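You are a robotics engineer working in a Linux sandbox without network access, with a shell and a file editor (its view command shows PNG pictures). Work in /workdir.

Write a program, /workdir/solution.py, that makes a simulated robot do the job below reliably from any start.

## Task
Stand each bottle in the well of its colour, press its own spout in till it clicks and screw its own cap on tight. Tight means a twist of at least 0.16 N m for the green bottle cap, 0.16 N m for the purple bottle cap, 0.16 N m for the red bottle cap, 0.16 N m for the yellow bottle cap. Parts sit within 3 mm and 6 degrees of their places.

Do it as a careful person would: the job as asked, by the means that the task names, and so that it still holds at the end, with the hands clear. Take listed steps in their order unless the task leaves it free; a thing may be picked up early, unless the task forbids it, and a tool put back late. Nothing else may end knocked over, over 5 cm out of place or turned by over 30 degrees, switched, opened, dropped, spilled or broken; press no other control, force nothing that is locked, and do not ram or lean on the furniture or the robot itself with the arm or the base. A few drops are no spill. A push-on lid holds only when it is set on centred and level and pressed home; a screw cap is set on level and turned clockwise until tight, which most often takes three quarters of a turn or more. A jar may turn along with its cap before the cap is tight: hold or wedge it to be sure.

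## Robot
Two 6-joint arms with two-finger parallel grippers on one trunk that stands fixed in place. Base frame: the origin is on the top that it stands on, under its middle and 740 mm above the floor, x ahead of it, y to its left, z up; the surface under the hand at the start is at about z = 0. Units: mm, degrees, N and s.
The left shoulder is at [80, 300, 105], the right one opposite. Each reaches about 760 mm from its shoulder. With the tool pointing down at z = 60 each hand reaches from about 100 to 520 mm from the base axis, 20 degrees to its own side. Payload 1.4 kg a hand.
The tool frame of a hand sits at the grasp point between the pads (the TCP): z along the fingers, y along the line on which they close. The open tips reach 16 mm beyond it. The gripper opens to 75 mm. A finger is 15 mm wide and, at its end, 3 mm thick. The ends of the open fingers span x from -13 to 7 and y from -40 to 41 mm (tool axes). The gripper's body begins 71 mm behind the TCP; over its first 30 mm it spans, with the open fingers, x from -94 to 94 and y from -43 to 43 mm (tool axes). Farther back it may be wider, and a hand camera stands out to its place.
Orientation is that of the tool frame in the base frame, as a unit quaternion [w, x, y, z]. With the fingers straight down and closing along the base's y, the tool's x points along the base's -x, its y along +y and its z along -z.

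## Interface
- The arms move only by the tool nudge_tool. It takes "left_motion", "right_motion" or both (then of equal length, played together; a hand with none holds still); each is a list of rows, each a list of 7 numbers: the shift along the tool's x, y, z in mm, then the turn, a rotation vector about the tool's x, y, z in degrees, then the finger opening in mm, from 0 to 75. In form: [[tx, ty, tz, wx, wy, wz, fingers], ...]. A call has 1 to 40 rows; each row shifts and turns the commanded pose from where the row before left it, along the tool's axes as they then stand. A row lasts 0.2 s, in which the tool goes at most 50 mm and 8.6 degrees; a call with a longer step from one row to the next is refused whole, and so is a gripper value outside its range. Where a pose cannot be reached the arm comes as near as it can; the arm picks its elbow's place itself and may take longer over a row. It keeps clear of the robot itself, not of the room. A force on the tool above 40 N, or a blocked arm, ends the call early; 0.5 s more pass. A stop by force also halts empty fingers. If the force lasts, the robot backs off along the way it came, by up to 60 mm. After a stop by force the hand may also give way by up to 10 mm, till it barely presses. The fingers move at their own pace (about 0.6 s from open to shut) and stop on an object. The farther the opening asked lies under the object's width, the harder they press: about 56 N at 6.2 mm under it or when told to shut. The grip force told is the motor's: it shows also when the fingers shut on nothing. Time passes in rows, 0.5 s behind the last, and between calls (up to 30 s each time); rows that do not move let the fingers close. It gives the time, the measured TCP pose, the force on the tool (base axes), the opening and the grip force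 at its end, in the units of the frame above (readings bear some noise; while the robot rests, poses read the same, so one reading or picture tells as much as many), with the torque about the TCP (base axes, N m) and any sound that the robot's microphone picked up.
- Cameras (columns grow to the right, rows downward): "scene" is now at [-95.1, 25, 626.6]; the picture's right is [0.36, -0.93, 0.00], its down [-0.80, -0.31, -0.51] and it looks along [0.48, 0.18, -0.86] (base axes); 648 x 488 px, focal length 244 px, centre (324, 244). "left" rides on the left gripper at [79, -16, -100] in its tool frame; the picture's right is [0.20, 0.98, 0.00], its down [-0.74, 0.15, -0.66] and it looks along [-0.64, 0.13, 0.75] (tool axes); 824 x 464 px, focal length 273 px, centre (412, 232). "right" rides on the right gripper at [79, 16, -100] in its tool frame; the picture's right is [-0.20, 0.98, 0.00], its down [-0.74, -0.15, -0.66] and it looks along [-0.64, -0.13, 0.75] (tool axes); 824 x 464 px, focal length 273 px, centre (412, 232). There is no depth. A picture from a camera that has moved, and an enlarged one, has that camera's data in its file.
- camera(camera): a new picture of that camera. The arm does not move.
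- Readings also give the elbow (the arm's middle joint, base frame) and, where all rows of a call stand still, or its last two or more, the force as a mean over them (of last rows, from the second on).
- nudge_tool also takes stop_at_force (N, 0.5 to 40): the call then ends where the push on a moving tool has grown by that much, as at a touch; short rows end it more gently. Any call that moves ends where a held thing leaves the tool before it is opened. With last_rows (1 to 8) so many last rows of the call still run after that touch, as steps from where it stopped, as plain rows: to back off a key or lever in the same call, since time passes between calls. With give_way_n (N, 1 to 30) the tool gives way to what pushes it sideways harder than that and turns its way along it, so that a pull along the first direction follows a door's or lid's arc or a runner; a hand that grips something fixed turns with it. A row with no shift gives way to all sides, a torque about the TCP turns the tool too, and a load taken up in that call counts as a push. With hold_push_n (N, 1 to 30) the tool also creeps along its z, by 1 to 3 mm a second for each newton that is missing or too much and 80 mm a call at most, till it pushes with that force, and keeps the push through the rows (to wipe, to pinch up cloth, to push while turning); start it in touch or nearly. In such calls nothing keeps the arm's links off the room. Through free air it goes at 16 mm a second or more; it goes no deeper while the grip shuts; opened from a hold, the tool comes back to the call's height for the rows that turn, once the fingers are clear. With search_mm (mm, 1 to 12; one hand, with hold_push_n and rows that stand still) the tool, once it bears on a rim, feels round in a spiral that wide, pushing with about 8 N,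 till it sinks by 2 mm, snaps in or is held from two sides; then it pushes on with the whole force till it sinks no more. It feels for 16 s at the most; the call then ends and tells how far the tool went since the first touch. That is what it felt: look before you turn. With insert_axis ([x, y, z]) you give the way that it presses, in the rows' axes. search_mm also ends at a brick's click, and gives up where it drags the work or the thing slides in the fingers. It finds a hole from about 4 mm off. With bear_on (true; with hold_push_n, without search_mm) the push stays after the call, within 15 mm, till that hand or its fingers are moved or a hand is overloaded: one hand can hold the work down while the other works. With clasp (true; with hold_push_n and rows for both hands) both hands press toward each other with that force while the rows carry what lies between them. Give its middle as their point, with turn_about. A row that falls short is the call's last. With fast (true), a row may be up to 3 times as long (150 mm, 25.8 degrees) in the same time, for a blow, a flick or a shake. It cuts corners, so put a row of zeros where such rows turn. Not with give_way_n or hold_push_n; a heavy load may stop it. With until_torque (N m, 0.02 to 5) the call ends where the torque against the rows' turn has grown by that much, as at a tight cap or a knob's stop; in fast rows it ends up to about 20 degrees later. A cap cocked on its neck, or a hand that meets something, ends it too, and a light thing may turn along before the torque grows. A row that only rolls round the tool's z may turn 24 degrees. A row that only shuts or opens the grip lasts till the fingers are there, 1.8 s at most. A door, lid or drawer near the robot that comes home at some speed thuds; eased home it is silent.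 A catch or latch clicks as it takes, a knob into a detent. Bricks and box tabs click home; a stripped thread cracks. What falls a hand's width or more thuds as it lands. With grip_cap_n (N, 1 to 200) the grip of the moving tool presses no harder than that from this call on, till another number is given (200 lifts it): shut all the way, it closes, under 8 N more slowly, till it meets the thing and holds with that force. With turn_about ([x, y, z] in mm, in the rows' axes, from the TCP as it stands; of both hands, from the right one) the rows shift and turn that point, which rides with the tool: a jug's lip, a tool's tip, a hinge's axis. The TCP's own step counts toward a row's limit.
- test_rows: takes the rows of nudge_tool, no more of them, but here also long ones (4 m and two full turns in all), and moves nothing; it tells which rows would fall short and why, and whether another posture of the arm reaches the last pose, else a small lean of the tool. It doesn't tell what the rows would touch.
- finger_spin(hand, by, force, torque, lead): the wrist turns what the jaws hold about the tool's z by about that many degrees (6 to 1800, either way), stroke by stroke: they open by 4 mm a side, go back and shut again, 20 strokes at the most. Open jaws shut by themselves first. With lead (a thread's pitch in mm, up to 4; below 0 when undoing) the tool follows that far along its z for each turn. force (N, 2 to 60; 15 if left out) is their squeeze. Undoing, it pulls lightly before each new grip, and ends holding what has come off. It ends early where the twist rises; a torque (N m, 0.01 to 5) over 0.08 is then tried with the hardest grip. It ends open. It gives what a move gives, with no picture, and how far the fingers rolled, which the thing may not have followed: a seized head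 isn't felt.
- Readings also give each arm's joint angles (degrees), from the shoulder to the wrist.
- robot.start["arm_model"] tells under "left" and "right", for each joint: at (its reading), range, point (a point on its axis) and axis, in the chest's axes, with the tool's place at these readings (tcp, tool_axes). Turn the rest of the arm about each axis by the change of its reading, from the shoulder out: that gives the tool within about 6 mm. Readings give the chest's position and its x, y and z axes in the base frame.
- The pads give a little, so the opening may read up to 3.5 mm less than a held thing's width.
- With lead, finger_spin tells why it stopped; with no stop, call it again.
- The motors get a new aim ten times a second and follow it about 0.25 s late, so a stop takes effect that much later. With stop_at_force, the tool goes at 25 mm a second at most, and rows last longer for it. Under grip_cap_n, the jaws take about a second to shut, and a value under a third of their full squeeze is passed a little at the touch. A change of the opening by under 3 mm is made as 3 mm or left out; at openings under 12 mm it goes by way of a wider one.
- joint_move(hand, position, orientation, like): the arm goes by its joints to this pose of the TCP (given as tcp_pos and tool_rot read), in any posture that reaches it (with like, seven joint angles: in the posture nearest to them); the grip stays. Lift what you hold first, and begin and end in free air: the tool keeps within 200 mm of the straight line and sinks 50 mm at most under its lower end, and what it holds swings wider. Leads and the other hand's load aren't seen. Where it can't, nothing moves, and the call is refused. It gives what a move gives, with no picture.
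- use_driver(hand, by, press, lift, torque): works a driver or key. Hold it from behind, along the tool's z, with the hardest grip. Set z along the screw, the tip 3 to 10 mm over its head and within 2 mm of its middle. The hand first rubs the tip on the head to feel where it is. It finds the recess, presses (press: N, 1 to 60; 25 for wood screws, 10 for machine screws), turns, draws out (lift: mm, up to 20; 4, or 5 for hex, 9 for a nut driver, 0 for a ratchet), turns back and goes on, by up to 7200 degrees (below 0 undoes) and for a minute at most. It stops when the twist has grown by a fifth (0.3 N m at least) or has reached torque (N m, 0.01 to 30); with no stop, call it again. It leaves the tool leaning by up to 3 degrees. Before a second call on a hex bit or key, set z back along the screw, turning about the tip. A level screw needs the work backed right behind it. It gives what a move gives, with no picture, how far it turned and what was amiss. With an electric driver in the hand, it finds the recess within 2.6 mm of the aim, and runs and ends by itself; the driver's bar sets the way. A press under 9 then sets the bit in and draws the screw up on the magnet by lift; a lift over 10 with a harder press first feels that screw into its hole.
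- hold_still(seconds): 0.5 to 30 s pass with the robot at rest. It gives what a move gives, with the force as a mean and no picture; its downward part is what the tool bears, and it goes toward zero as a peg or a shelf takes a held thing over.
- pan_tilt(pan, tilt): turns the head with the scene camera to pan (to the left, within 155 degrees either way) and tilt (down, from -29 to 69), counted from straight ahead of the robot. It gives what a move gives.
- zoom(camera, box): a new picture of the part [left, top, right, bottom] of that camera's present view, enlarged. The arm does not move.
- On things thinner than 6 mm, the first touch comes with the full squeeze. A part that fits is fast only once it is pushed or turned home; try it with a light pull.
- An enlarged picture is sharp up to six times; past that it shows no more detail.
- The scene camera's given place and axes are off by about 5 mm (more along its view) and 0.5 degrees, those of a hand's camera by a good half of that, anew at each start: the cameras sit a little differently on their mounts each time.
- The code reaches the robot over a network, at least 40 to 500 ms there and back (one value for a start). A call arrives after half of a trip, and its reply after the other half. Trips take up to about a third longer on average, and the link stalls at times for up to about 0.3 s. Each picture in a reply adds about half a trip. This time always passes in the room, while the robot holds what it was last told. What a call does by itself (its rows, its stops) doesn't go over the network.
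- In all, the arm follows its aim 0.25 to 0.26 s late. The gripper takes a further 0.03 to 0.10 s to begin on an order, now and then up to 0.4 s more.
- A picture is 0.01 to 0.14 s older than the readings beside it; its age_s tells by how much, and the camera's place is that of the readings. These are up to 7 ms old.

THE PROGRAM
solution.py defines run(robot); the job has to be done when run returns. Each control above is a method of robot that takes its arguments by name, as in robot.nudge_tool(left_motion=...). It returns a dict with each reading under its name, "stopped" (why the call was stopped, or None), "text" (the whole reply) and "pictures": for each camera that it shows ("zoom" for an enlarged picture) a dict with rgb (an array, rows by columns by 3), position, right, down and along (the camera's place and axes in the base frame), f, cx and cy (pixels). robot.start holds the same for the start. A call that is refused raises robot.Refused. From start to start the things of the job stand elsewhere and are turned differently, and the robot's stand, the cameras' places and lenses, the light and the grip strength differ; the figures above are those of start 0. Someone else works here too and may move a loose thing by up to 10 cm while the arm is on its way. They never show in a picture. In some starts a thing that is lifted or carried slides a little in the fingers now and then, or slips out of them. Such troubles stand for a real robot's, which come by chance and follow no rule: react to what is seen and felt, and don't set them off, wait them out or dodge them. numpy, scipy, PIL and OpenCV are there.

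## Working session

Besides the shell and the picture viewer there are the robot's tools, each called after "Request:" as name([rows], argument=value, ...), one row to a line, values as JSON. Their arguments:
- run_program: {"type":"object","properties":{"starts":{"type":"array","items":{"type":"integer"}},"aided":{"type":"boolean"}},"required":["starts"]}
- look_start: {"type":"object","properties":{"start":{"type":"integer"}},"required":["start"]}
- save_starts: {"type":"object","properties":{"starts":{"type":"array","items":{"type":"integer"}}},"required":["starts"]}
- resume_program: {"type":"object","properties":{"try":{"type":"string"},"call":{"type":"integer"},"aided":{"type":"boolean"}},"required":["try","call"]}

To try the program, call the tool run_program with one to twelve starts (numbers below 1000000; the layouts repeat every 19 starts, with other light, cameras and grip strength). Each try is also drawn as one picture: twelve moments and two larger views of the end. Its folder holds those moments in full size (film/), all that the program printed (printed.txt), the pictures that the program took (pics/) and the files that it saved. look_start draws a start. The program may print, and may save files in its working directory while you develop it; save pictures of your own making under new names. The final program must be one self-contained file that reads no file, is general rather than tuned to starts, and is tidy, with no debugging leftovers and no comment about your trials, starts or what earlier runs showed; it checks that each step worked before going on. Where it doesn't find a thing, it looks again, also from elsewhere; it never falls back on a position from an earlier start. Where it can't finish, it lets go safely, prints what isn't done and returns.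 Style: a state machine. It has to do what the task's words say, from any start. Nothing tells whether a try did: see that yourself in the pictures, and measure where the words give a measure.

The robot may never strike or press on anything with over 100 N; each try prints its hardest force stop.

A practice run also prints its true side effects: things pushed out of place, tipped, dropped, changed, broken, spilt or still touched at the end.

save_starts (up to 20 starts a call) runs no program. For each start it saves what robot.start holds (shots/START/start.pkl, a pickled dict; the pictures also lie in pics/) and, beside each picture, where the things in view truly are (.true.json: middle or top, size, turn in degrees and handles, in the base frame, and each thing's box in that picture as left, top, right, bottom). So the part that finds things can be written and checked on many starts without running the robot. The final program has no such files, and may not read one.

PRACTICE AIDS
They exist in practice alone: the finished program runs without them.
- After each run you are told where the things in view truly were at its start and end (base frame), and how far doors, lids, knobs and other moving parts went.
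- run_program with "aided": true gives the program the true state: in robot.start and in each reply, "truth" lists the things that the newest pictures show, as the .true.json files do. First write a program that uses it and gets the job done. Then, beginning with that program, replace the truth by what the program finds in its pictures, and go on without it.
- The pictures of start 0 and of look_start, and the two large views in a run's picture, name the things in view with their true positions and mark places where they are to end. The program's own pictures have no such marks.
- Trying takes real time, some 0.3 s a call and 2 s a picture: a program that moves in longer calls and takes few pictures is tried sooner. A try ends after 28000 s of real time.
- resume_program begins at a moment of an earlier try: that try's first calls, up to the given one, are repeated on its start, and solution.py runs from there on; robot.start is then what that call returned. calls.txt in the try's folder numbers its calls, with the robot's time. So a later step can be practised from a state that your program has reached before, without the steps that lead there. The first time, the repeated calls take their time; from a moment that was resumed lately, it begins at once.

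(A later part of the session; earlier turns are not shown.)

```bash
cd /workdir && cat src/10_geometry.py src/40_world.py; cat dev/t_neck.py dev/t_way.py dev/st.py dev/show.sh
```

```text
"""Stands four bottles in their wells, presses their spouts in and screws their caps on.

Lengths are in mm, angles in degrees. Poses are 4 x 4 matrices, and most functions take
whole stacks of them.
"""
from itertools import permutations

import cv2
import numpy as np
from scipy.sparse.csgraph import dijkstra
from scipy.spatial.transform import Rotation

RNG = np.random.default_rng(0)


class Trouble(Exception):
    """A step did not work out."""


# ---------------------------------------------------------------- poses and kinematics

X, Y, Z = range(3)


def shift(x=0.0, y=0.0, z=0.0):
    xyz = np.stack(np.broadcast_arrays(x, y, z), -1)
    pose = np.tile(np.eye(4), xyz.shape[:-1] + (1, 1))
    pose[..., :3, 3] = xyz
    return pose


def turn(axis, degrees):
    angle = np.radians(degrees)
    i, j = (axis + 1) % 3, (axis + 2) % 3
    pose = np.tile(np.eye(4), np.shape(angle) + (1, 1))
    pose[..., i, i] = pose[..., j, j] = np.cos(angle)
    pose[..., j, i], pose[..., i, j] = np.sin(angle), -np.sin(angle)
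    return pose


def make_pose(rotation, position):
    pose = shift(*np.transpose(position))
    pose[..., :3, :3] = rotation.as_matrix()
    return pose


def twist(step):
    """The pose for a shift and a rotation vector."""
    return make_pose(Rotation.from_rotvec(step[..., 3:], degrees=True), step[..., :3])


def untwist(pose):
    rotation = Rotation.from_matrix(pose[..., :3, :3]).as_rotvec(degrees=True)
    return np.concatenate([pose[..., :3, 3], rotation], -1)


def nudged(pose, step, pivot):
    """The pose after a step in the axes of its parent frame, turning about the pivot."""
    return shift(*pivot) @ twist(step) @ shift(*-pivot) @ pose


def inv(pose):
    return np.linalg.inv(pose)


def apply(pose, points):
    points = np.asarray(points, float)
    moved = np.atleast_2d(points) @ np.swapaxes(pose[..., :3, :3], -1, -2) + pose[..., None, :3, 3]
    return moved[..., 0, :] if points.ndim == 1 else moved


def norm(vectors):
    return np.linalg.norm(vectors, axis=-1)


def tilt(pose):
    """The angle between a pose's z and the vertical."""
    return np.degrees(np.arccos(np.clip(pose[..., 2, 2], -1, 1)))


def grid(*axes):
    """All combinations of the given values, one to a row."""
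    return np.stack(np.meshgrid(*axes, indexing='ij'), -1).reshape(-1, len(axes)).astype(float)


def chain(q):
    """The frames of upper arm, forearm, wrist and tool in an arm's own frame."""
    q = np.moveaxis(np.asarray(q, float), -1, 0)
    upper = turn(Z, q[0]) @ shift(20) @ turn(Y, q[1])
    fore = upper @ shift(z=264) @ turn(Y, q[2])
    wrist = fore @ shift(245, 0, 60) @ turn(Y, q[3])
    tool = wrist @ shift(74) @ turn(Z, q[4]) @ turn(X, q[5]) @ shift(166.3, 0, -44) @ turn(Y, 90)
    return upper, fore, wrist, tool


def solve_chain(tool):
    """The joint angles for a tool pose in an arm's own frame; where it is too far, the elbow is straight."""
    x, y, z = np.moveaxis(apply(tool, [-44, 0, -166.3]), -1, 0)
    swing = np.degrees(np.arctan2(y, x))
    hand = turn(Z, -swing) @ tool @ turn(Y, -90)
    pitch = np.arctan2(-hand[..., 2, 0], hand[..., 0, 0])
    out, up = np.hypot(x, y) - 20 - 74 * np.cos(pitch), z + 74 * np.sin(pitch)
    span, fore = np.hypot(out, up), np.hypot(245, 60)
    span = np.clip(span, 264 - fore + 1, 264 + fore - 1e-3)
    shoulder = np.arctan2(out, up) - np.arccos((264**2 + span**2 - fore**2) / (2 * 264 * span))
    elbow = np.arccos((span**2 - 264**2 - fore**2) / (2 * 264 * fore)) - np.arctan2(245, 60)
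    return np.degrees(np.stack([
        np.radians(swing), shoulder, elbow, pitch - shoulder - elbow,
        np.arcsin(np.clip(hand[..., 1, 0], -1, 1)), np.arctan2(-hand[..., 1, 2], hand[..., 1, 1])], -1))


# ---------------------------------------------------------------- what is where

def flipped(part, pose):
    """The same outline with the two ends changed over."""
    return pose @ shift(z=part.shape.height) @ turn(X, 180)


class World:
    def __init__(self):
        self.rack, self.board, self.leaflet = Thing('rack'), Thing('board'), Thing('leaflet')
        self.parts = {(kind, colour): Thing(kind, colour)
                      for kind in ('bottle', 'cap', 'spout') for colour in COLOURS}
        self.wells = {}

    def things(self):
        return [thing for thing in (self.rack, self.board, self.leaflet, *self.parts.values())
                if thing.pose is not None]

    def missing(self):
        return [thing for thing in (self.rack, self.leaflet, *self.parts.values()) if thing.pose is None]

    def of_kind(self, kind):
        return [self.parts[kind, colour] for colour in COLOURS]

    def due(self):
        """The parts whose turn it is: the bottles, then their spouts, then their caps."""
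        colours = list(COLOURS)
        for kind in ('bottle', 'spout', 'cap'):
            parts = [self.parts[kind, colour] for colour in colours]
            if any(part.pending and (part.pose is not None or part.searches < 3) for part in parts):
                return [part for part in parts if part.pending]
            colours = [part.colour for part in parts if part.done]
        return []

    def seat(self, part):
        """The pose in which a part comes to rest at its place, before it is pressed or screwed."""
        bottle = self.parts['bottle', part.colour]
        base = bottle.pose if bottle.placed and part is not bottle else self.rack.pose @ self.wells[part.colour]
        return base @ shift(z=RESTS_AT[part.kind])

    def place(self, part, spin):
        """Notes that a part has gone to its place."""
        part.pose, part.placed = self.seat(part) @ spin, True
        if part.kind == 'bottle':
            sunk = RACK_TOP - WELL_FLOOR + 1
            self.wells[part.colour] = self.wells[part.colour] @ spin
            part.faces = [([prism(18, 18, 2.4, sunk, 69.5)], part.bits)]
            part.blinds = [*part.blinds, prism(18.3, 18.3, 2.4, 0, sunk + 0.5)]
        if part.kind == 'spout':
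            part.faces = [(part.shape.pieces[1:], part.bits)]

    def in_the_way(self, part):
        """Whether a loose part lies in this one's place."""
        seat = apply(self.seat(part), part.shape.middle)
        return any(other is not part and other.pose is not None and not other.placed
                   and norm((other.middle - seat)[:2]) < 35 for other in self.parts.values())

    def floor(self, point):
        """The height of what a thing at this point would rest on."""
        x, y, _ = np.abs(apply(inv(self.rack.pose), point))
        if x < 145 and y < 34:
            return WELL_FLOOR if y < 19 and np.abs(x - np.array(WELL_X)).min() < 19 else RACK_TOP
        if self.board.pose is not None and (np.abs(apply(inv(self.board.pose), point))[:2] < (100, 25)).all():
            return self.board.shape.height
        return 0.0

    def find_fixtures(self, view):
        """Finds the rack with the colours of its wells, the leaflet and the spout board."""
        labels = view.labels.copy()
        for thing, bits, least in ((self.rack, WOOD | PAINT, 0.8), (self.leaflet, WOOD | PAINT, 0.7),
                                   (self.board, WOOD, 0.7)):
            patches = blobs(view, labels, bits, 1000) if thing.pose is None else ()
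            found = [pose for pixels in patches
                     for pose in likely_poses(view, labels, thing, np.eye(4), pixels, 4000, least)]
            if found:
                thing.pose = max(found, key=lambda pose: probe_shares(view, labels, thing, pose)[0])
                if thing is not self.leaflet:
                    thing.pose = Fit(view, [(thing, thing.pose, LEVEL)], reaches=(8, 5, 3, 2, 1)).poses[0]
                if thing is self.rack:
                    self.read_tags(view)
            if thing.pose is not None:
                view.wipe(labels, thing.faces, thing.pose, 3)

    def read_tags(self, view):
        points = apply(self.rack.pose @ shift(WELL_X), grid(np.arange(-20, 21, 4), [26, 30], [RACK_TOP]))
        seen = sample(view.labels, view.project(points)[0], cv2.INTER_NEAREST)
        order = max(permutations(COLOURS), key=lambda order: sum(
            (row == COLOURS[colour]).sum() for row, colour in zip(seen, order)))
        self.wells = {colour: shift(x, 0, WELL_FLOOR) for colour, x in zip(order, WELL_X)}
        self.rack.faces[1:] = [([TAG + [x, 0, 0]], COLOURS[colour]) for colour, x in zip(order, WELL_X)]

    def search(self, view, labels, part, pixels):
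        """The best way in which the part could lie or stand to make this patch, with a mark.

        The coarser the picture, the more the usual way to rest and the last known one are favoured.
        """
        coarse = np.clip(view.project(view.cast(pixels[:1], 15)[0])[1] / view.f - 0.5, 0, 0.5)
        rests = (np.eye(4), part.shape.lying) if part.kind == 'bottle' else (part.shape.lying, np.eye(4))
        guesses = [] if part.pose is None else [(part.pose, 0.3 * coarse + 0.02)]
        for height in (0.0, WELL_FLOOR, self.board.shape.height, RACK_TOP):
            if any(self.floor(point) == height for point in view.cast(RNG.choice(pixels, 12), height + 16)):
                for rest, bonus in zip(rests, (0.3 * coarse * (height == 0), 0)):
                    poses = likely_poses(view, labels, part, shift(z=height) @ rest, pixels, 1500, 0.3)
                    guesses += [(pose, bonus) for pose in poses if self.floor(apply(pose, part.shape.middle)) == height]
        best = 0.0, None
        for pose, bonus in guesses:
            fit = Fit(view, [(part, pose, ON_TABLE)], reaches=(3, 2, 1, 1))
            met, bare = probe_shares(view, labels, part, fit.poses[0])
            explained = covered(view, part, fit.poses[0], pixels)
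            mark = fit.agreement[0] + (met + explained) / 2 - bare + bonus
            if met > 0.4 and bare < 0.25 and explained > 0.55 and fit.agreement[0] > 0.25 and mark > best[0]:
                best = mark, fit.poses[0]
        return best

    def could_be_at(self, part, point):
        on_table = (np.abs(apply(inv(self.rack.pose), point)[:2]) < TABLE).all()
        return on_table and (part.pose is None or norm(point - part.middle) < 160)

    def update(self, view, doubted=None, within=np.inf):
        """Finds the loose parts again: first where they were, else round about.

        Parts beyond the given distance are left alone. A doubted part is searched for afresh
        if all of it is in the picture, and given up if its place is bare.
        """
        labels = view.labels.copy()
        view.wipe(labels, self.rack.faces, self.rack.pose, 2)
        lost = []
        for part in self.parts.values():
            if part.pose is None or part is doubted and view.frames(part):
                lost.append(part)
            elif part.placed or view.distance(part) > within or self.confirm(view, part):
                view.wipe(labels, part.faces, part.pose, 2)
            else:
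                lost.append(part)
        for part in lost:
            unexplained = labels.copy()
            if self.leaflet.pose is not None:
                view.wipe(unexplained, self.leaflet.faces, self.leaflet.pose, 3)
            found = [self.search(view, labels, part, pixels)
                     for pixels in blobs(view, unexplained, part.bits, part.shape.radius * part.shape.height / 4)
                     if self.could_be_at(part, view.cast(pixels, part.shape.height / 2).mean(0))]
            mark, pose = max(found, key=lambda hit: hit[0], default=(0, None))
            if mark > 0.9 and self.could_be_at(part, apply(pose, part.shape.middle)):
                self.record(view, part, pose)
                view.wipe(labels, part.faces, pose, 2)
            elif part is doubted and part.pose is not None and not self.confirm(view, part):
                part.forget()

    def sight(self, view, doubt, within=0.0, rack_spread=FIXED):
        """Fits the camera together with all that is in plain sight, and keeps the poses within a distance."""
        guesses = []
        for thing in self.things():
            if thing is self.rack:
                guesses.append((thing, thing.pose, rack_spread))
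            elif thing.placed and thing.kind == 'bottle':
                guesses.append((thing, self.seat(thing), SEATED))
            elif thing.held is None and not thing.placed and thing is not self.leaflet:
                if probe_shares(view, view.labels, thing, thing.pose)[0] > 0.2:
                    guesses.append((thing, thing.pose, ON_TABLE if view.frames(thing) else CUT_OFF))
        fit = Fit(view, guesses, doubt, (3, 2, 1))
        guesses = [guess for guess, agreement in zip(guesses, fit.agreement)
                   if agreement > (0.2 if guess[0].placed or guess[0] is self.rack else 0.45)]
        fit = Fit(view, guesses, doubt, (3, 2, 1, 0.6), fit.step)
        for (thing, _, _), pose in zip(guesses, fit.poses):
            if view.distance(thing) < within:
                for part in self.parts.values():
                    if thing.placed and part.placed and part.colour == thing.colour and part is not thing:
                        part.pose = pose @ inv(thing.pose) @ part.pose
                thing.pose = pose
        return fit

    def confirm(self, view, part):
        """Whether the picture shows the part where it was, or hides that place."""
        there = probe_shares(view, view.labels, part, part.pose)[1] < 0.25
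        if not there or view.distance(part) < 1.5 * part.seen_from:
            fit = Fit(view, [(part, part.pose, ON_TABLE)], reaches=(5, 3, 2, 1))
            if fit.agreement[0] > 0.6 and probe_shares(view, view.labels, part, fit.poses[0])[0] > 0.85:
                self.record(view, part, fit.poses[0])
                return True
        return there

    def record(self, view, part, pose):
        """Notes a part's pose; which end of a cap is open rests on all the pictures of it."""
        if part.kind == 'cap':
            agrees = 0
            if part.pose is not None and norm(part.middle - apply(pose, part.shape.middle)) < 20:
                agrees = np.round(part.pose[:3, 2] @ pose[:3, 2])
            evidence = rib_contrast(view, part, pose) + agrees * min(part.evidence, 0.6)
            pose, part.evidence = (pose if evidence >= 0 else flipped(part, pose)), abs(evidence)
        part.pose = pose
        part.seen_from = view.distance(part)
exec(open('dev/st.py').read())
for d in sorted(glob.glob('runs/'+sys.argv[1]+'*')):
    G=sorted(glob.glob(d+'/s[0-9]*_grasp.pkl'));T=None
    for g in G:
        j=U(open(g,'rb')).load()[0];m=j.move;p=m.part;a=m.arm
        if m.hold.width!=21.5: continue
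        T=T or pickle.load(open(d+'/trace.pkl','rb'));n0=int(g[-14:-10])
        i=next(i for i,(n,h,kw,r) in enumerate(T) if n>n0 and 'grip_cap_n' in kw)
        a.note(T[i-1][3]);rel=inv(a.pose)@p.pose
        t=-rel[0,3]/rel[0,2]
        print(d[5:],n0,p.name,'width',T[i][3][a.side+'_grip_width'],'axis at x=0: height',round(t,1),apply(rel,[0,0,t]),'roll',np.degrees(np.arcsin(a.pose[2,1])).round(0),'pitch',round(tilt(a.pose)-90),'elbow',a.q[2].round(0),'dist',norm(apply(inv(a.base@twist(a.errors[STAND])),p.middle)[:2]).round(1))
exec(open('dev/st.py').read())
import sys
for run,n in (('030_start54',537),):
    j=load(run,n-0)
    fs=[f for f in sorted(glob.glob(rundir(run)+'/s[0-9]*carry.pkl')) if int(f.split('/')[-1][1:5])<=n]
    j=U(open(fs[-1],'rb')).load()[0]
    m=j.move;arm=m.arm;part=m.part
    print(run,fs[-1],part.name,part.middle,arm.q)
    sp=j.planner.space(arm,load=part,now=True)
    who(sp,arm.q,arm.width)
    hold = Hold(m.hold.width, inv(part.held), m.hold.spins)
    if m.goal is None:
        goal, rise = j.world.seat(part), WAY_IN[part.kind] + 12
        costs, openings = j.planner.seat_costs(arm, part, [hold])
    else:
        goal, rise = m.goal, 25
        costs, openings = hold_costs(j.planner.space(arm), goal, [hold])
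    spin=turn(Z, hold.spins[costs.argmin()])
    q=arm.joints(shift(z=rise) @ goal @ spin @ inv(part.held))
    print('goal',goal[:3,3]);who(sp,q,arm.width)
    import time
    for gap in (25,14,8,3):
        t=time.time();print(gap,sp.route(q,arm.width,gap),time.time()-t)
exec(open('dev/lib.py').read())
from PIL import Image
class Rob:
    start=None
class U(pickle.Unpickler):
    def persistent_load(s,i): return Rob() if i=='R' else globals()[i[1]]
def rundir(run): return glob.glob(f'runs/{run}*')[0]
def load(run,n):
    d=rundir(run);f=[f for f in sorted(glob.glob(d+'/s[0-9]*.pkl')) if int(f.split('/')[-1][1:5])<=n][-1]
    return U(open(f,'rb')).load()[0]
def picture(run,n):
    d=rundir(run);C=[int(l.split()[0]) for l in open(d+'/calls.txt') if l.split()[-1] in('camera','zoom')]
    F=sorted((f for f in glob.glob(d+'/pics/*.json') if 'true' not in f and '/000_' not in f),key=lambda f:int(f.split('/')[-1].split('_')[0]))
    f=F[C.index(n)];p=json.load(open(f));p['rgb']=np.array(Image.open(f[:-4]+'png').convert('RGB'));return p
def trace(run): return pickle.load(open(rundir(run)+'/trace.pkl','rb'))
def handview(arm,p):
    arm.reading=camera_pose(p)@inv(arm.given_mount);v=View(p,arm.white,arm.pose@arm.mount)
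    v.wipe(v.labels,[(finger_pieces(arm.width,-50),DARK|PLAIN)],arm.pose,1);return v
def who(sp,q,op):
    arm=sp.arm;fr=arm.frames(q[None]);hand=hand_spheres(arm.sign,op)
    if sp.load is not None:
        p=skin(sp.load.shape);hand=np.vstack([hand,np.column_stack([apply(sp.load.held,p[:,:3]),p[:,3]])])
    sph=(*LINK_SPHERES,hand);C=np.concatenate([apply(f,g[:,:3]) for f,g in zip(fr,sph)],1);R=np.vstack(sph)[:,3]
    S=sp.solids
    for s in S:
        sp.solids=[s];d=sp.distances(C,R)[0]
        if d.min()<12: print('    solid',s[0][:3,3],np.array(s[1]),'gap',d.min().round(1),'sphere',np.vstack(sph)[d.argmin()])
    sp.solids=S;print('   q',q,'clear',np.ravel(sp.clearances(q[None],op)),'gaps',sp.gaps(q[None],op))
#!/bin/bash
# show.sh RUNPREFIX : condensed logs
for d in /workdir/runs/$1*; do echo "#### $d"; grep -v -E "\] fit |== (carry|choose|fit|grasp)|twist|step |SOUND heard snap|\]   (in|home|inspect|press) |^\[11\] found|held thing|until|torque" $d/log.txt | cut -c1-${2:-170}; done
```

```bash
cd /workdir && python dev/t_neck.py 034; python dev/t_neck.py 032;  dev/show.sh 034_start61 200 | head -70
```

```text
034_start42 201 yellow bottle width 23.4 axis at x=0: height 86.0 [ 0.   0.4 13.9] roll -25.0 pitch 5 elbow -63.0 dist 780.0
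034_start61 211 yellow bottle width 0.0 axis at x=0: height 88.2 [ 0.  -0.7 15. ] roll -25.0 pitch 5 elbow -61.0 dist 779.4
034_start80 197 yellow bottle width 21.2 axis at x=0: height 86.9 [ 0.  -0.8 13.7] roll -25.0 pitch 5 elbow -63.0 dist 780.2
034_start99 205 yellow bottle width 0.0 axis at x=0: height 86.6 [ 0.   0.1 15.9] roll -25.0 pitch 5 elbow -60.0 dist 779.5
#### /workdir/runs/034_start61
[0] == fold t=0 cpu=1
[2] == survey t=9 cpu=1
[11] == search t=0 cpu=2
[22] found green cap [551.4  96.2  16. ] tilt 90 ev 1.00
[22] found purple cap [261.  239.4  16. ] tilt 90 ev 2.49
[22] found red cap [354.6 248.1  16. ] tilt 90 ev 1.70
[22] found yellow cap [ 234.8 -166.2   16. ] tilt 90 ev 1.73
[22] found green spout [294.  140.8  10.3] tilt 90 ev 0.00
[22] found purple spout [319.8 -47.6  10.3] tilt 90 ev 0.00
[22] found red spout [485.1  11.1  10.3] tilt 90 ev 0.00
[33] found purple bottle [658.6 443.3  44. ] tilt 0 ev 0.00
[33] found red bottle [360.6 349.8  44. ] tilt 0 ev 0.00
[33] found yellow bottle [810.3 483.1  44. ] tilt 0 ev 0.00
[33] found yellow spout [507.8 365.3  10.3] tilt 90 ev 0.00
[47] == calibrate t=0 cpu=9
[62] == calibrate t=0 cpu=14
[65] found green bottle [292.6 462.7  44. ] tilt 0 ev 0.00
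[78] == approach red bottle left  cost 2.1 w36 o50.0 pitch 70 t=0 cpu=19
[118] == approach green bottle left  cost 2.3 w36 o50.0 pitch 70 t=0 cpu=22
[158] == approach purple bottle left  cost 3.5 w36 o50.0 pitch 40 t=0 cpu=26
[205] == approach yellow bottle left stage cost 20.3 w21.5 o35.5 pitch 5 t=0 cpu=33
[230] grasp: the fingers closed to 0.0 mm on the yellow bottle
[230] == recover t=369 cpu=36
[235] changed yellow bottle [810.6 483.2  44.1] [855.2 467.6  18. ] dot -0.0 ev 0.00
[235] == approach green spout left stage cost 7.4 w20.4 o34.4 pitch 80 t=0 cpu=41
[251] == lay_down t=414 cpu=45
[264] choose: no way to take the yellow bottle
[264] == recover t=0 cpu=46
[265] == search t=0 cpu=47
[269] found yellow bottle [861.8 474.3  18. ] tilt 90 ev 0.00
[271] changed yellow bottle [861.8 474.3  18. ] [880.8 437.3  18. ] dot -0.0 ev 0.00
[271] choose: no way to take the yellow bottle
[271] == recover t=0 cpu=49
[272] == search t=0 cpu=49
[274] found yellow bottle [861.9 469.9  18. ] tilt 90 ev 0.00
[276] changed yellow bottle [861.9 469.9  18. ] [880.8 436.4  18. ] dot -0.0 ev 0.00
[276] choose: no way to take the yellow bottle
[276] == recover t=0 cpu=51
[277] == search t=0 cpu=51
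[281] found yellow bottle [866.2 445.2  18. ] tilt 90 ev 0.00
[283] changed yellow bottle [866.2 445.2  18. ] [880.7 436.9  18. ] dot -1.0 ev 0.00
[283] choose: no way to take the yellow bottle
[283] == recover t=0 cpu=53
[284] == approach green spout left  cost 4.2 w20.4 o34.4 pitch 70 t=0 cpu=53
[318] found yellow bottle [865.6 444.   18. ] tilt 90 ev 0.00
[318] == press t=0 cpu=55
```

```bash
cd /workdir && cat src/30_vision.py; cat dev/debug.py; cat build.py
```

```text
# ---------------------------------------------------------------- vision

EDGE_NOISE = 0.2                # of an outline, per stretch of EDGE_STRETCH
EDGE_STRETCH = 8.0
EDGE_CONTRAST = 8.0             # the least step in colour across an edge
FIXED = np.full(6, 1e-3)        # spreads of a pose: three shifts, three turns
ON_TABLE = np.array([20, 20, 0.1, 0.1, 0.1, 20])
CUT_OFF = np.array([20, 20, 0.1, 0.1, 0.1, 0.5])                # seen in part, its turn doesn't show well
SEATED = np.array([0.7, 0.7, 0.2, 0.3, 0.3, 1.5])
LEVEL = np.array([20, 20, 1e-3, 1e-3, 1e-3, 20])


def white_of(rgb):
    """The colour cast of a picture, from its bright grey parts."""
    pixels = rgb[::3, ::3].reshape(-1, 3).astype(np.float32) + 1
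    high, low = pixels.max(1), pixels.min(1)
    grey = (high > 0.75 * np.percentile(high, 90)) & (high - low < 0.25 * high) & (high < 250)
    if grey.sum() < 100:
        return np.ones(3)
    return np.median(pixels[grey] / pixels[grey].mean(1, keepdims=True), 0)


def camera_pose(picture):
    axes = np.column_stack([picture['right'], picture['down'], picture['along']])
    return make_pose(Rotation.from_matrix(axes), picture['position'])


def stitch(tiles):
    """Joins enlarged parts of one view into one picture."""
    cx, cy = (max(tile[key] for tile in tiles) for key in ('cx', 'cy'))
    corners = [(round(cy - tile['cy']), round(cx - tile['cx'])) for tile in tiles]
    height, width = tiles[0]['rgb'].shape[:2]
    rgb = np.zeros((*(np.max(corners, 0) + (height, width)), 3), np.uint8)
    for (top, left), tile in zip(corners, tiles):
        rgb[top:top + height, left:left + width] = tile['rgb']
    return dict(tiles[0], rgb=rgb, cx=cx, cy=cy)


def sample(image, pixels, how=cv2.INTER_LINEAR):
    pixels = pixels.astype(np.float32)
    return cv2.remap(image, pixels[..., 0], pixels[..., 1], how, borderMode=cv2.BORDER_REPLICATE)


class View:
    """A picture with its camera's pose and a colour label for each pixel."""

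    def __init__(self, picture, white, pose):
        self.pose, self.f = pose, picture['f']
        self.centre = np.array([picture['cx'], picture['cy']]) - 0.5
        self.size = np.array(picture['rgb'].shape[1::-1])
        self.rgb = cv2.GaussianBlur(picture['rgb'] / np.float32(white), (0, 0), 0.7)
        hue, saturation, value = cv2.split(cv2.cvtColor(self.rgb, cv2.COLOR_RGB2HSV))
        self.labels = np.where(value < 0.45 * np.percentile(value[::4, ::4], 80), DARK, PLAIN).astype(np.uint8)
        for bits, low, high, least in ((WOOD, 18, 40, 0.27), (1, 85, 135, 0.27), (2, 250, 330, 0.18),
                                       (4, 335, 370, 0.22), (8, 35.5, 55, 0.45)):
            self.labels[((hue - low) % 360 < high - low) & (saturation > least)
                        & (saturation * value > 12)] = bits

    def project(self, points):
        """Pixels and depths of points."""
        local = apply(inv(self.pose), points)
        depth = np.maximum(local[..., 2], 1e-3)
        return self.centre + self.f * local[..., :2] / depth[..., None], depth

    def in_front(self, piece):
        """The vertices of that part of a convex piece which is in front of the lens."""
        depth = apply(inv(self.pose), piece)[:, Z] - 10
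        front, behind = np.flatnonzero(depth > 0), np.flatnonzero(depth <= 0)
        shares = depth[front, None] / (depth[front, None] - depth[behind])
        cuts = piece[front, None] + shares[..., None] * (piece[behind] - piece[front, None])
        return np.vstack([piece[front], cuts.reshape(-1, 3)])

    def shows(self, pixels, border=0):
        return ((pixels >= border) & (pixels < self.size - 1 - border)).all(-1)

    def distance(self, thing):
        return norm(thing.middle - self.pose[:3, 3])

    def frames(self, thing):
        """Whether all of the thing is within the picture."""
        return self.shows(self.project(apply(thing.pose, np.vstack(thing.shape.pieces)))[0]).all()

    def cast(self, pixels, height):
        """Where the rays through pixels come down to a height."""
        rays = np.insert((pixels - self.centre) / self.f, 2, 1, 1) @ self.pose[:3, :3].T
        length = (height - self.pose[2, 3]) / np.minimum(rays[:, 2], -1e-3)
        return self.pose[:3, 3] + length[:, None] * rays

    def wipe(self, labels, faces, pose, margin):
        """Takes the labels of some faces out, where these are in the picture."""
        for pieces, bits in faces:
            for piece in pieces:
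                pixels, depth = self.project(self.in_front(apply(pose, piece)))
                if len(pixels):
                    hull = cv2.convexHull(np.round(pixels).astype(np.int32))
                    mask = np.zeros_like(labels)
                    cv2.fillConvexPoly(mask, hull, bits)
                    cv2.polylines(mask, [hull], True, bits, 1 + min(99, int(2 * margin * self.f / depth.mean())))
                    labels &= ~mask


def probe_counts(view, labels, thing, poses):
    """For each pose, how many probes fall on their labels, on bare background, and in sight at all."""
    table = thing.shape.probes
    wanted = np.where(table[:, 6] > 0, table[:, 6], thing.bits).astype(np.uint8)
    pixels, _ = view.project(apply(poses, table[:, :3]))
    eye = apply(inv(poses), view.pose[:3, 3])
    facing = (eye @ table[:, 3:6].T - (table[:, :3] * table[:, 3:6]).sum(1)) / norm(eye)[:, None]
    weights = np.where(table[:, 3:6].any(1), np.maximum(facing - 0.1, 0), 1)
    seen = sample(labels, pixels, cv2.INTER_NEAREST) * view.shows(pixels)
    met = seen & wanted > 0
    return (weights * met).sum(-1), (weights * (~met & (seen == PLAIN))).sum(-1), weights.sum(-1) + 1e-6


def probe_shares(view, labels, thing, pose):
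    (met,), (bare,), (total,) = probe_counts(view, labels, thing, pose[None])
    return met / total, bare / total


def likely_poses(view, labels, thing, rest, pixels, tries, least):
    """Slides and turns the thing, resting as given, to the few places that suit this patch best."""
    table = thing.shape.probes
    anchors = table[table[:, 6] < PLAIN, :3]
    yaw = RNG.uniform(0, 360, tries)
    anchor = apply(turn(Z, yaw) @ rest, RNG.choice(anchors, (tries, 1)))[:, 0]
    places = np.column_stack([(view.cast(RNG.choice(pixels, tries), anchor[:, 2]) - anchor)[:, :2], yaw])

    def poses(places):
        return shift(places[:, 0], places[:, 1]) @ turn(Z, places[:, 2]) @ rest

    def score(places):
        met, bare, total = probe_counts(view, labels, thing, poses(places))
        return (met - bare / 2) / (np.percentile(total, 90) + 1e-6)

    size = np.ptp(anchors, axis=0).max()
    scores = score(places)
    sector = (yaw // 45).astype(int)
    places = places[[np.where(sector == i, scores, -9).argmax() for i in range(8)]]
    for scale in (1, 0.7, 0.5, 0.35, 0.25):
        steps = RNG.normal(size=(len(places), 60, 3)) * [size**0.5, size**0.5, 110 / size**0.5] * scale * 0.7
        steps[:, 0] = 0
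        tried = places[:, None] + steps
        scores = score(tried.reshape(-1, 3)).reshape(len(places), -1)
        places = tried[np.arange(len(places)), scores.argmax(1)]
    scores = scores.max(1)
    return [poses(places)[i] for i in np.argsort(-scores)[:4] if scores[i] > max(least, scores.max() - 0.15)]


def likely_step(view, things, covariance):
    """The step of the camera, within its doubt, that brings the things' probes onto their labels."""
    root, best = np.linalg.cholesky(covariance), np.zeros(6)
    for scale in (1.3, 0.6, 0.4, 0.25, 0.15):
        tried = best + scale * RNG.normal(size=(800, 6))
        moves = inv(nudged(np.eye(4), tried @ root.T, view.pose[:3, 3]))
        costs = 0.15 * norm(tried)**2
        for thing in things:
            met, bare, _ = probe_counts(view, view.labels, thing, moves @ thing.pose)
            costs += (bare - met) * (0.3 if thing.colour else 1)
        best = tried[np.argsort(costs)[:6]].mean(0)
    return root @ best


def blobs(view, labels, bits, least_area):
    """The pixels of each patch of these labels that is large enough, in mm^2 on the table."""
    count, index, stats, middles = cv2.connectedComponentsWithStats((labels & bits > 0).astype(np.uint8))
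    spots = view.cast(np.nan_to_num(middles), 15)
    area = stats[:, 4] * (view.project(spots)[1] / view.f)**2
    for i in 1 + np.flatnonzero(((area > least_area) & (stats[:, 4] > 20) & (norm(spots) < 1200))[1:]):
        left, top, width, height = stats[i, :4]
        yield np.argwhere(index[top:top + height, left:left + width] == i)[:, ::-1] + [left, top]


def covered(view, thing, pose, pixels):
    """The share of these pixels that the thing would cover."""
    mask = np.full_like(view.labels, thing.bits)
    view.wipe(mask, thing.faces, pose, 1)
    return (mask[pixels[:, 1], pixels[:, 0]] == 0).mean()


def outline(view, pieces, blinds=()):
    """Points on the outline of convex pieces, with the outward direction in the picture."""
    hulls = []
    for piece in [*pieces, *blinds]:
        piece = view.in_front(piece)
        if len(piece):
            pixels = view.project(piece)[0]
            order = cv2.convexHull(pixels.astype(np.float32), returnPoints=False).ravel()
            sides = np.roll(pixels[order], -1, 0) - pixels[order]
            hulls.append((piece[order], pixels[order], sides[:, ::-1] * [1, -1] / (norm(sides)[:, None] + 1e-9)))
    points, normals = [np.zeros((0, 3))], [np.zeros((0, 2))]
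    for corners, _, outward in hulls[:max(0, len(hulls) - len(blinds))]:
        sides = np.roll(corners, -1, 0) - corners
        ends = np.cumsum(norm(sides))
        along = np.arange(0.5, ends[-1], 1.0)
        i = np.searchsorted(ends, along)
        on = corners[i] + sides[i] * (1 - (ends[i] - along) / norm(sides)[i])[:, None]
        pixels = view.project(on)[0]
        free = view.shows(pixels, 4)
        for other, other_pixels, other_outward in hulls:
            if other is not corners:
                free &= ((pixels + outward[i]) @ other_outward.T - (other_pixels * other_outward).sum(1)).max(1) > 0.5
        points.append(on[free])
        normals.append(outward[i][free])
    return np.vstack(points), np.vstack(normals)


def find_edges(view, bits, pixels, normals, reach):
    """How far out along each normal the labels end, in pixels; NaN where no clear edge is near."""
    rows = np.arange(len(pixels))
    steps = np.arange(-np.ceil(reach) - 2, np.ceil(reach) + 3)
    labels = sample(view.labels, pixels[:, None] + steps[:, None] * normals[:, None], cv2.INTER_NEAREST)
    inside = labels & bits > 0
    ends = inside[:, :-3] & inside[:, 1:-2] & ~inside[:, 2:-1] & ~inside[:, 3:] & (labels[:, 3:] > 0)
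    nearest = np.where(ends, np.abs(steps[1:-2] + 0.5), np.inf).argmin(1)
    coarse = steps[nearest + 1] + 0.5
    fine = np.arange(-3.5, 3.6, 0.5)
    line = pixels[:, None] + (coarse[:, None] + fine)[..., None] * normals[:, None]
    colours = sum(sample(view.rgb, line + aside * normals[:, None, ::-1] * [1, -1]) for aside in (-1, 0, 1))
    slope = norm(colours[:, 2:] - colours[:, :-2])
    peak = slope[:, 1:-1].argmax(1) + 1
    before, top, after = (slope[rows, peak + i] for i in (-1, 0, 1))
    vertex = np.clip(0.5 * (before - after) / np.minimum(before - 2 * top + after, -1e-6), -1, 1)
    clear = ends[rows, nearest] & (norm(colours[:, 0] - colours[:, -1]) > 3 * EDGE_CONTRAST)
    return np.where(clear, coarse + fine[peak + 1] + 0.5 * vertex, np.nan)


def outline_misses(view, thing, pose, reach):
    """Outline points, the way outward at each, the gap to the edge, and whether nothing hides it."""
    found = [np.zeros((0, 8))]
    for pieces, bits in thing.faces:
        points, normals = outline(view, [apply(pose, piece) for piece in pieces],
                                  [apply(pose, piece) for piece in thing.blinds])
        if len(points):
            pixels, depth = view.project(points)
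            gaps = find_edges(view, bits, pixels, normals, 1 + reach * view.f / np.median(depth))
            lean = -(normals * (pixels - view.centre)).sum(1) / view.f
            ways = np.column_stack([normals, lean]) @ view.pose[:3, :3].T
            within = sample(view.labels, (pixels - 2 * normals)[None], cv2.INTER_NEAREST)[0]
            found.append(np.column_stack([points, ways, gaps * depth / view.f, within & (bits | PLAIN) > 0]))
    found = np.vstack(found)
    return found[:, :3], found[:, 3:6], found[:, 6], found[:, 7]


class Fit:
    """Moves a camera and things, each within its spread, till outlines lie on the picture's edges.

    `poses` and `agreement` (the share of the outline that was met) follow the order of
    `guesses`, which are (thing, pose, spread); `step` and `covariance` are the camera's.
    """

    def __init__(self, view, guesses, camera_covariance=np.diag(FIXED**2), reaches=(5, 3, 2, 1, 1),
                 first=np.zeros(6)):
        start = view.pose
        self.poses = [pose for _, pose, _ in guesses]
        pivots = [start[:3, 3]] + [apply(pose, thing.shape.middle) for thing, pose, _ in guesses]
        prior = np.diag(np.concatenate([np.zeros(6)] + [spread**-2.0 for _, _, spread in guesses]))
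        prior[:6, :6] = inv(camera_covariance)
        steps = np.append(first, np.zeros(len(prior) - 6))
        view.pose = nudged(start, first, pivots[0])
        for reach in reaches:
            rows, gaps, self.agreement = [np.zeros((0, len(prior)))], [[]], []
            for i, (thing, _, _) in enumerate(guesses, 1):
                points, ways, gap, in_sight = outline_misses(view, thing, self.poses[i - 1], reach)
                row = np.zeros((len(gap), len(prior)))
                for k, sign in ((0, -1), (i, 1)):
                    lever = points - pivots[k] - steps[6 * k:6 * k + 3]
                    row[:, 6 * k:6 * k + 6] = sign * np.hstack([ways, np.radians(np.cross(lever, ways))])
                slack = 0.5 + 0.5 * view.project(pivots[i])[1] / view.f
                self.agreement.append(np.nansum(np.exp(-0.5 * (gap / slack)**2)) / max((0.5 + 0.5 * in_sight).sum(), 50))
                rows.append(row[np.isfinite(gap)])
                gaps.append(gap[np.isfinite(gap)])
            rows, gaps, change = np.vstack(rows), np.concatenate(gaps), np.zeros(len(prior))
            for tolerance in reach * np.array([1, 0.5, 0.3, 0.3]):
                weights = 1 / (1 + ((gaps - rows @ change) / tolerance)**2)**2
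                weights /= EDGE_STRETCH * max(EDGE_NOISE, reach / 8)**2
                information = prior + rows.T @ (weights[:, None] * rows)
                change = np.linalg.solve(information, rows.T @ (weights * gaps) - prior @ steps)
            steps += change
            view.pose, *self.poses = (nudged(pose, step, pivot) for pose, step, pivot in zip(
                [start] + [pose for _, pose, _ in guesses], steps.reshape(-1, 6), pivots))
        self.step, self.covariance = steps[:6], inv(information)[:6, :6]
        self.camera, view.pose = view.pose, start


def rib_contrast(view, cap, pose):
    """Above 0 if the cap's ribs are at the end that this pose takes for the open one."""
    eye = apply(inv(pose), view.pose[:3, 3])
    angle = np.arctan2(eye[1], eye[0]) + np.radians(np.arange(-51, 52, 1.5))
    roughness = []
    for heights in (np.arange(3, 19), np.arange(26, 42)):
        points = np.column_stack([np.tile(16 * np.cos(angle), 16), np.tile(16 * np.sin(angle), 16),
                                  np.repeat(heights, len(angle))])
        pixels = view.project(apply(pose, points))[0].reshape(16, -1, 2)
        own = (sample(view.labels, pixels, cv2.INTER_NEAREST) == cap.bits) & view.shows(pixels)
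        lines = sample(view.rgb, pixels).sum(2).reshape(2, 8, -1).mean(1)
        own = own.reshape(2, 8, -1).all(1)
        bends = np.abs(lines[:, :-8] - 2 * lines[:, 4:-4] + lines[:, 8:])[own[:, :-8] & own[:, 4:-4] & own[:, 8:]]
        if len(bends) < 30:
            return 0.0
        roughness.append(np.percentile(bends, 60) + 1)
    return np.log(roughness[0] / roughness[1])


def take_picture(robot, camera, pose, points=None, margin=0.0):
    """A camera's whole picture, or the part that shows the points with a margin, enlarged."""
    if points is None:
        return robot.camera(camera=camera)['pictures'][camera]
    whole = robot.start['pictures'][camera]
    size = np.array(whole['rgb'].shape[1::-1])
    local = apply(inv(pose), np.atleast_2d(points))
    depth = np.maximum(local[:, 2:], 30)
    low, high = (np.clip(size / 2 + whole['f'] * (local[:, :2] + way) / depth, 0, size) for way in (-margin, margin))
    low, high = low.min(0), high.max(0)
    half = size / 2 * np.clip(((high - low) / size).max(), 1 / 6, 1)
    middle = np.clip((low + high) / 2, half, size - half)
    return robot.zoom(camera=camera, box=[round(edge) for edge in (*(middle - half), *(middle + half))])['pictures']['zoom']

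# ================= DEV ONLY
import pickle, base64, zlib, time, traceback
np.set_printoptions(precision=1, suppress=True, linewidth=170)
LOG = open('log.txt', 'w'); G = dict(n=0, truth={}, job=None, pic=0)
def log(*a):
    print(f'[{G["n"]}]', *a, file=LOG); LOG.flush()
class Rob:
    def __init__(s, r): s.r = r; s.start = r.start; s.Refused = r.Refused
    def __getattr__(s, k):
        f = getattr(s.r, k)
        def g(**kw):
            G['n'] += 1
            r = f(**kw); G['last'] = r
            for t in r.get('truth') or (): G['truth'][t['name']] = t
            if k in ('nudge_tool', 'joint_move'):
                h = 'left' if 'left_motion' in kw or kw.get('hand') == 'left' else 'right'
                G.setdefault('trace', []).append((G['n'], h, {a: b for a, b in kw.items()}, {a: b for a, b in r.items() if a not in ('pictures', 'truth')}))
                if r['stopped'] or any('out of reach' in key for key in r): log('STOP', r['stopped'], [(key, r[key]) for key in r if 'out of reach' in key])
                for key in r:
                    if 'sound' in key or 'hear' in key: log('SOUND', key, r[key])
            return r
        return g
def overlay(v, items, tag):
    im = np.clip(v.rgb, 0, 255).astype(np.uint8)
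    for t, M in items:
        for pieces, _ in t.faces:
            P, _ = outline(v, [apply(M, p) for p in pieces])
            for p in v.project(P)[0]: cv2.circle(im, tuple(np.round(p).astype(int)), 0, (0, 255, 255))
    cv2.imwrite(f'd{G["n"]:04d}_{tag}.jpg', im[..., ::-1], [1, 92])
_fit = Fit.__init__
def _f(s, view, guesses, camera_covariance=np.diag(FIXED**2), reaches=(5, 3, 2, 1, 1), first=np.zeros(6)):
    _fit(s, view, guesses, camera_covariance, reaches, first)
    if (reaches[-1] == 0.6 or reaches[0] == 6) and DEBUG:
        log('fit', s.step, np.sqrt(np.diag(s.covariance))[:3], ' '.join(f'{t.name}:{a:.2f}' + (str((M - M0)[:3, 3]) if t.held is not None else '') for (t, M0, _), M, a in zip(guesses, s.poses, s.agreement)))
        p, view.pose = view.pose, s.camera
        overlay(view, [(g[0], M) for g, M in zip(guesses, s.poses)], 'fit'); view.pose = p
Fit.__init__ = _f
_rec = World.record
def _r(s, view, part, pose):
    old = part.pose; _rec(s, view, part, pose)
    if old is None: log('found', part.name, part.middle, f'tilt {tilt(part.pose):.0f} ev {part.evidence:.2f}')
    elif old[:3, 2] @ part.pose[:3, 2] < 0.9 or norm(apply(old, part.shape.middle) - part.middle) > 12: log('changed', part.name, apply(old, part.shape.middle), part.middle, f'dot {old[:3, 2] @ part.pose[:3, 2]:.1f} ev {part.evidence:.2f}')
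World.record = _r
class P(pickle.Pickler):
    def persistent_id(s, o): return 'R' if isinstance(o, Rob) else ('C', o.__name__) if isinstance(o, type) and globals().get(o.__name__) is o and o.__module__ == Job.__module__ else None
class U(pickle.Unpickler):
    def persistent_load(s, i): return G['rob'] if i == 'R' else globals()[i[1]]
_step = Job.step
def _s(job, state):
    for a in job.arms: a.reply = {k: v for k, v in a.reply.items() if k not in ('pictures', 'truth', 'arm_model')}
    with open(f's{G["n"]:04d}_{state.__name__}.pkl', 'wb') as f: P(f).dump((job, state.__name__, G['n']))
    m = job.move; t0 = time.process_time()
    log('==', state.__name__, *([m.part.name, m.arm.side, 'stage' if m.goal is not None else '', f'cost {m.cost:.1f} w{m.hold.width} o{m.opening} pitch {tilt(m.tool) - 90:.0f}'] if m and state.__name__ in ('approach', 'grasp') else []), f't={G.get("last", {}).get("time", 0):.0f} cpu={t0:.0f}')
    if STOP(job, state.__name__): return None
    def wrapped():
        try: return state()
        except Exception as e:
            if not isinstance(e, Trouble): log(traceback.format_exc()); G['crashes'] = G.get('crashes', 0) + 1
            raise
    wrapped.__name__ = state.__name__
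    if G.get('crashes', 0) > 1: return None
    return _step(job, wrapped)
Job.step = _s
_print = print
def print(*a, **k):
    if 'file' not in k: log(*a)
    if 'file' in k or not str(a[0]).startswith('  '): _print(*a, **k)
def run(robot):
    G['rob'] = r = Rob(robot)
    try:
        if RESUME:
            import io
            job, name, G['n'] = U(io.BytesIO(zlib.decompress(base64.b64decode(RESUME)))).load()
            r.start = dict(robot.start, pictures={k: dict(rgb=np.zeros(s, np.uint8), f=f) for k, (s, f) in CAMS.items()})
            G['job'] = job
            for t in (job.world.rack, job.world.board, job.world.leaflet, *job.world.parts.values()):
                if not hasattr(t, 'seen_from'): t.seen_from = np.inf
            for a in job.arms:
                if not hasattr(a, 'first_q'): a.first_q = np.array([0, 25, -16, 81, 0, 0.]); a.calibrations = 1
            if not hasattr(job, 'part'): job.part = job.move.part
            G['head'] = r.start['head pan, tilt'] = robot.start.get('head pan, tilt')
            state = getattr(job, FIRST or name)
            while state: state = job.step(state)
        else:
            G['job'] = job = Job(r); job.run()
    except Exception: _print(traceback.format_exc()[-1500:]); log(traceback.format_exc())
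    pickle.dump(G.get('trace'), open('trace.pkl', 'wb'))
    _print('calls', G['n'], 'done', ''.join(p.colour[0] + p.kind[0] + ' ' for p in G['job'].world.parts.values() if p.done))
"""build.py final | build.py [--stop EXPR] [--resume RUN CALL] [--first STATE] [--extra FILE] [--quiet]"""
import sys,glob,base64,zlib,json,argparse
ap=argparse.ArgumentParser();ap.add_argument('mode',nargs='?');ap.add_argument('--stop',default='False');ap.add_argument('--resume',nargs=2);ap.add_argument('--first');ap.add_argument('--extra');ap.add_argument('--quiet',action='store_true');a=ap.parse_args()
s=''.join(open(f).read() for f in sorted(glob.glob('/workdir/src/[0-9]*.py')))
if a.mode!='final':
    R=C=None
    if a.resume:
        d=glob.glob(f'/workdir/runs/{a.resume[0]}*')[0];f=sorted(glob.glob(f'{d}/s{int(a.resume[1]):04d}_*.pkl'));print(f);f=([g for g in f if a.first and a.first in g] or f)[0];R=base64.b64encode(zlib.compress(open(f,'rb').read())).decode()
        st=d.split('start')[-1]
        d0=[x for x in sorted(glob.glob(f'/workdir/runs/*_start{st}')) if glob.glob(x+'/pics/000_scene.json')][0]
        C={k:((488,648,3) if k=='scene' else (464,824,3),json.load(open(f'{d0}/pics/000_{k}.json'))['f']) for k in('scene','left','right')}
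    s+=open('/workdir/dev/debug.py').read()+f'\nDEBUG={not a.quiet}\nRESUME={R!r}\nCAMS={C!r}\nFIRST={a.first!r}\nSTOP=lambda job,state:({a.stop})\n'
    if a.extra: s+=open(a.extra).read()
open('/workdir/solution.py','w').write(s);compile(s,'s','exec')
```

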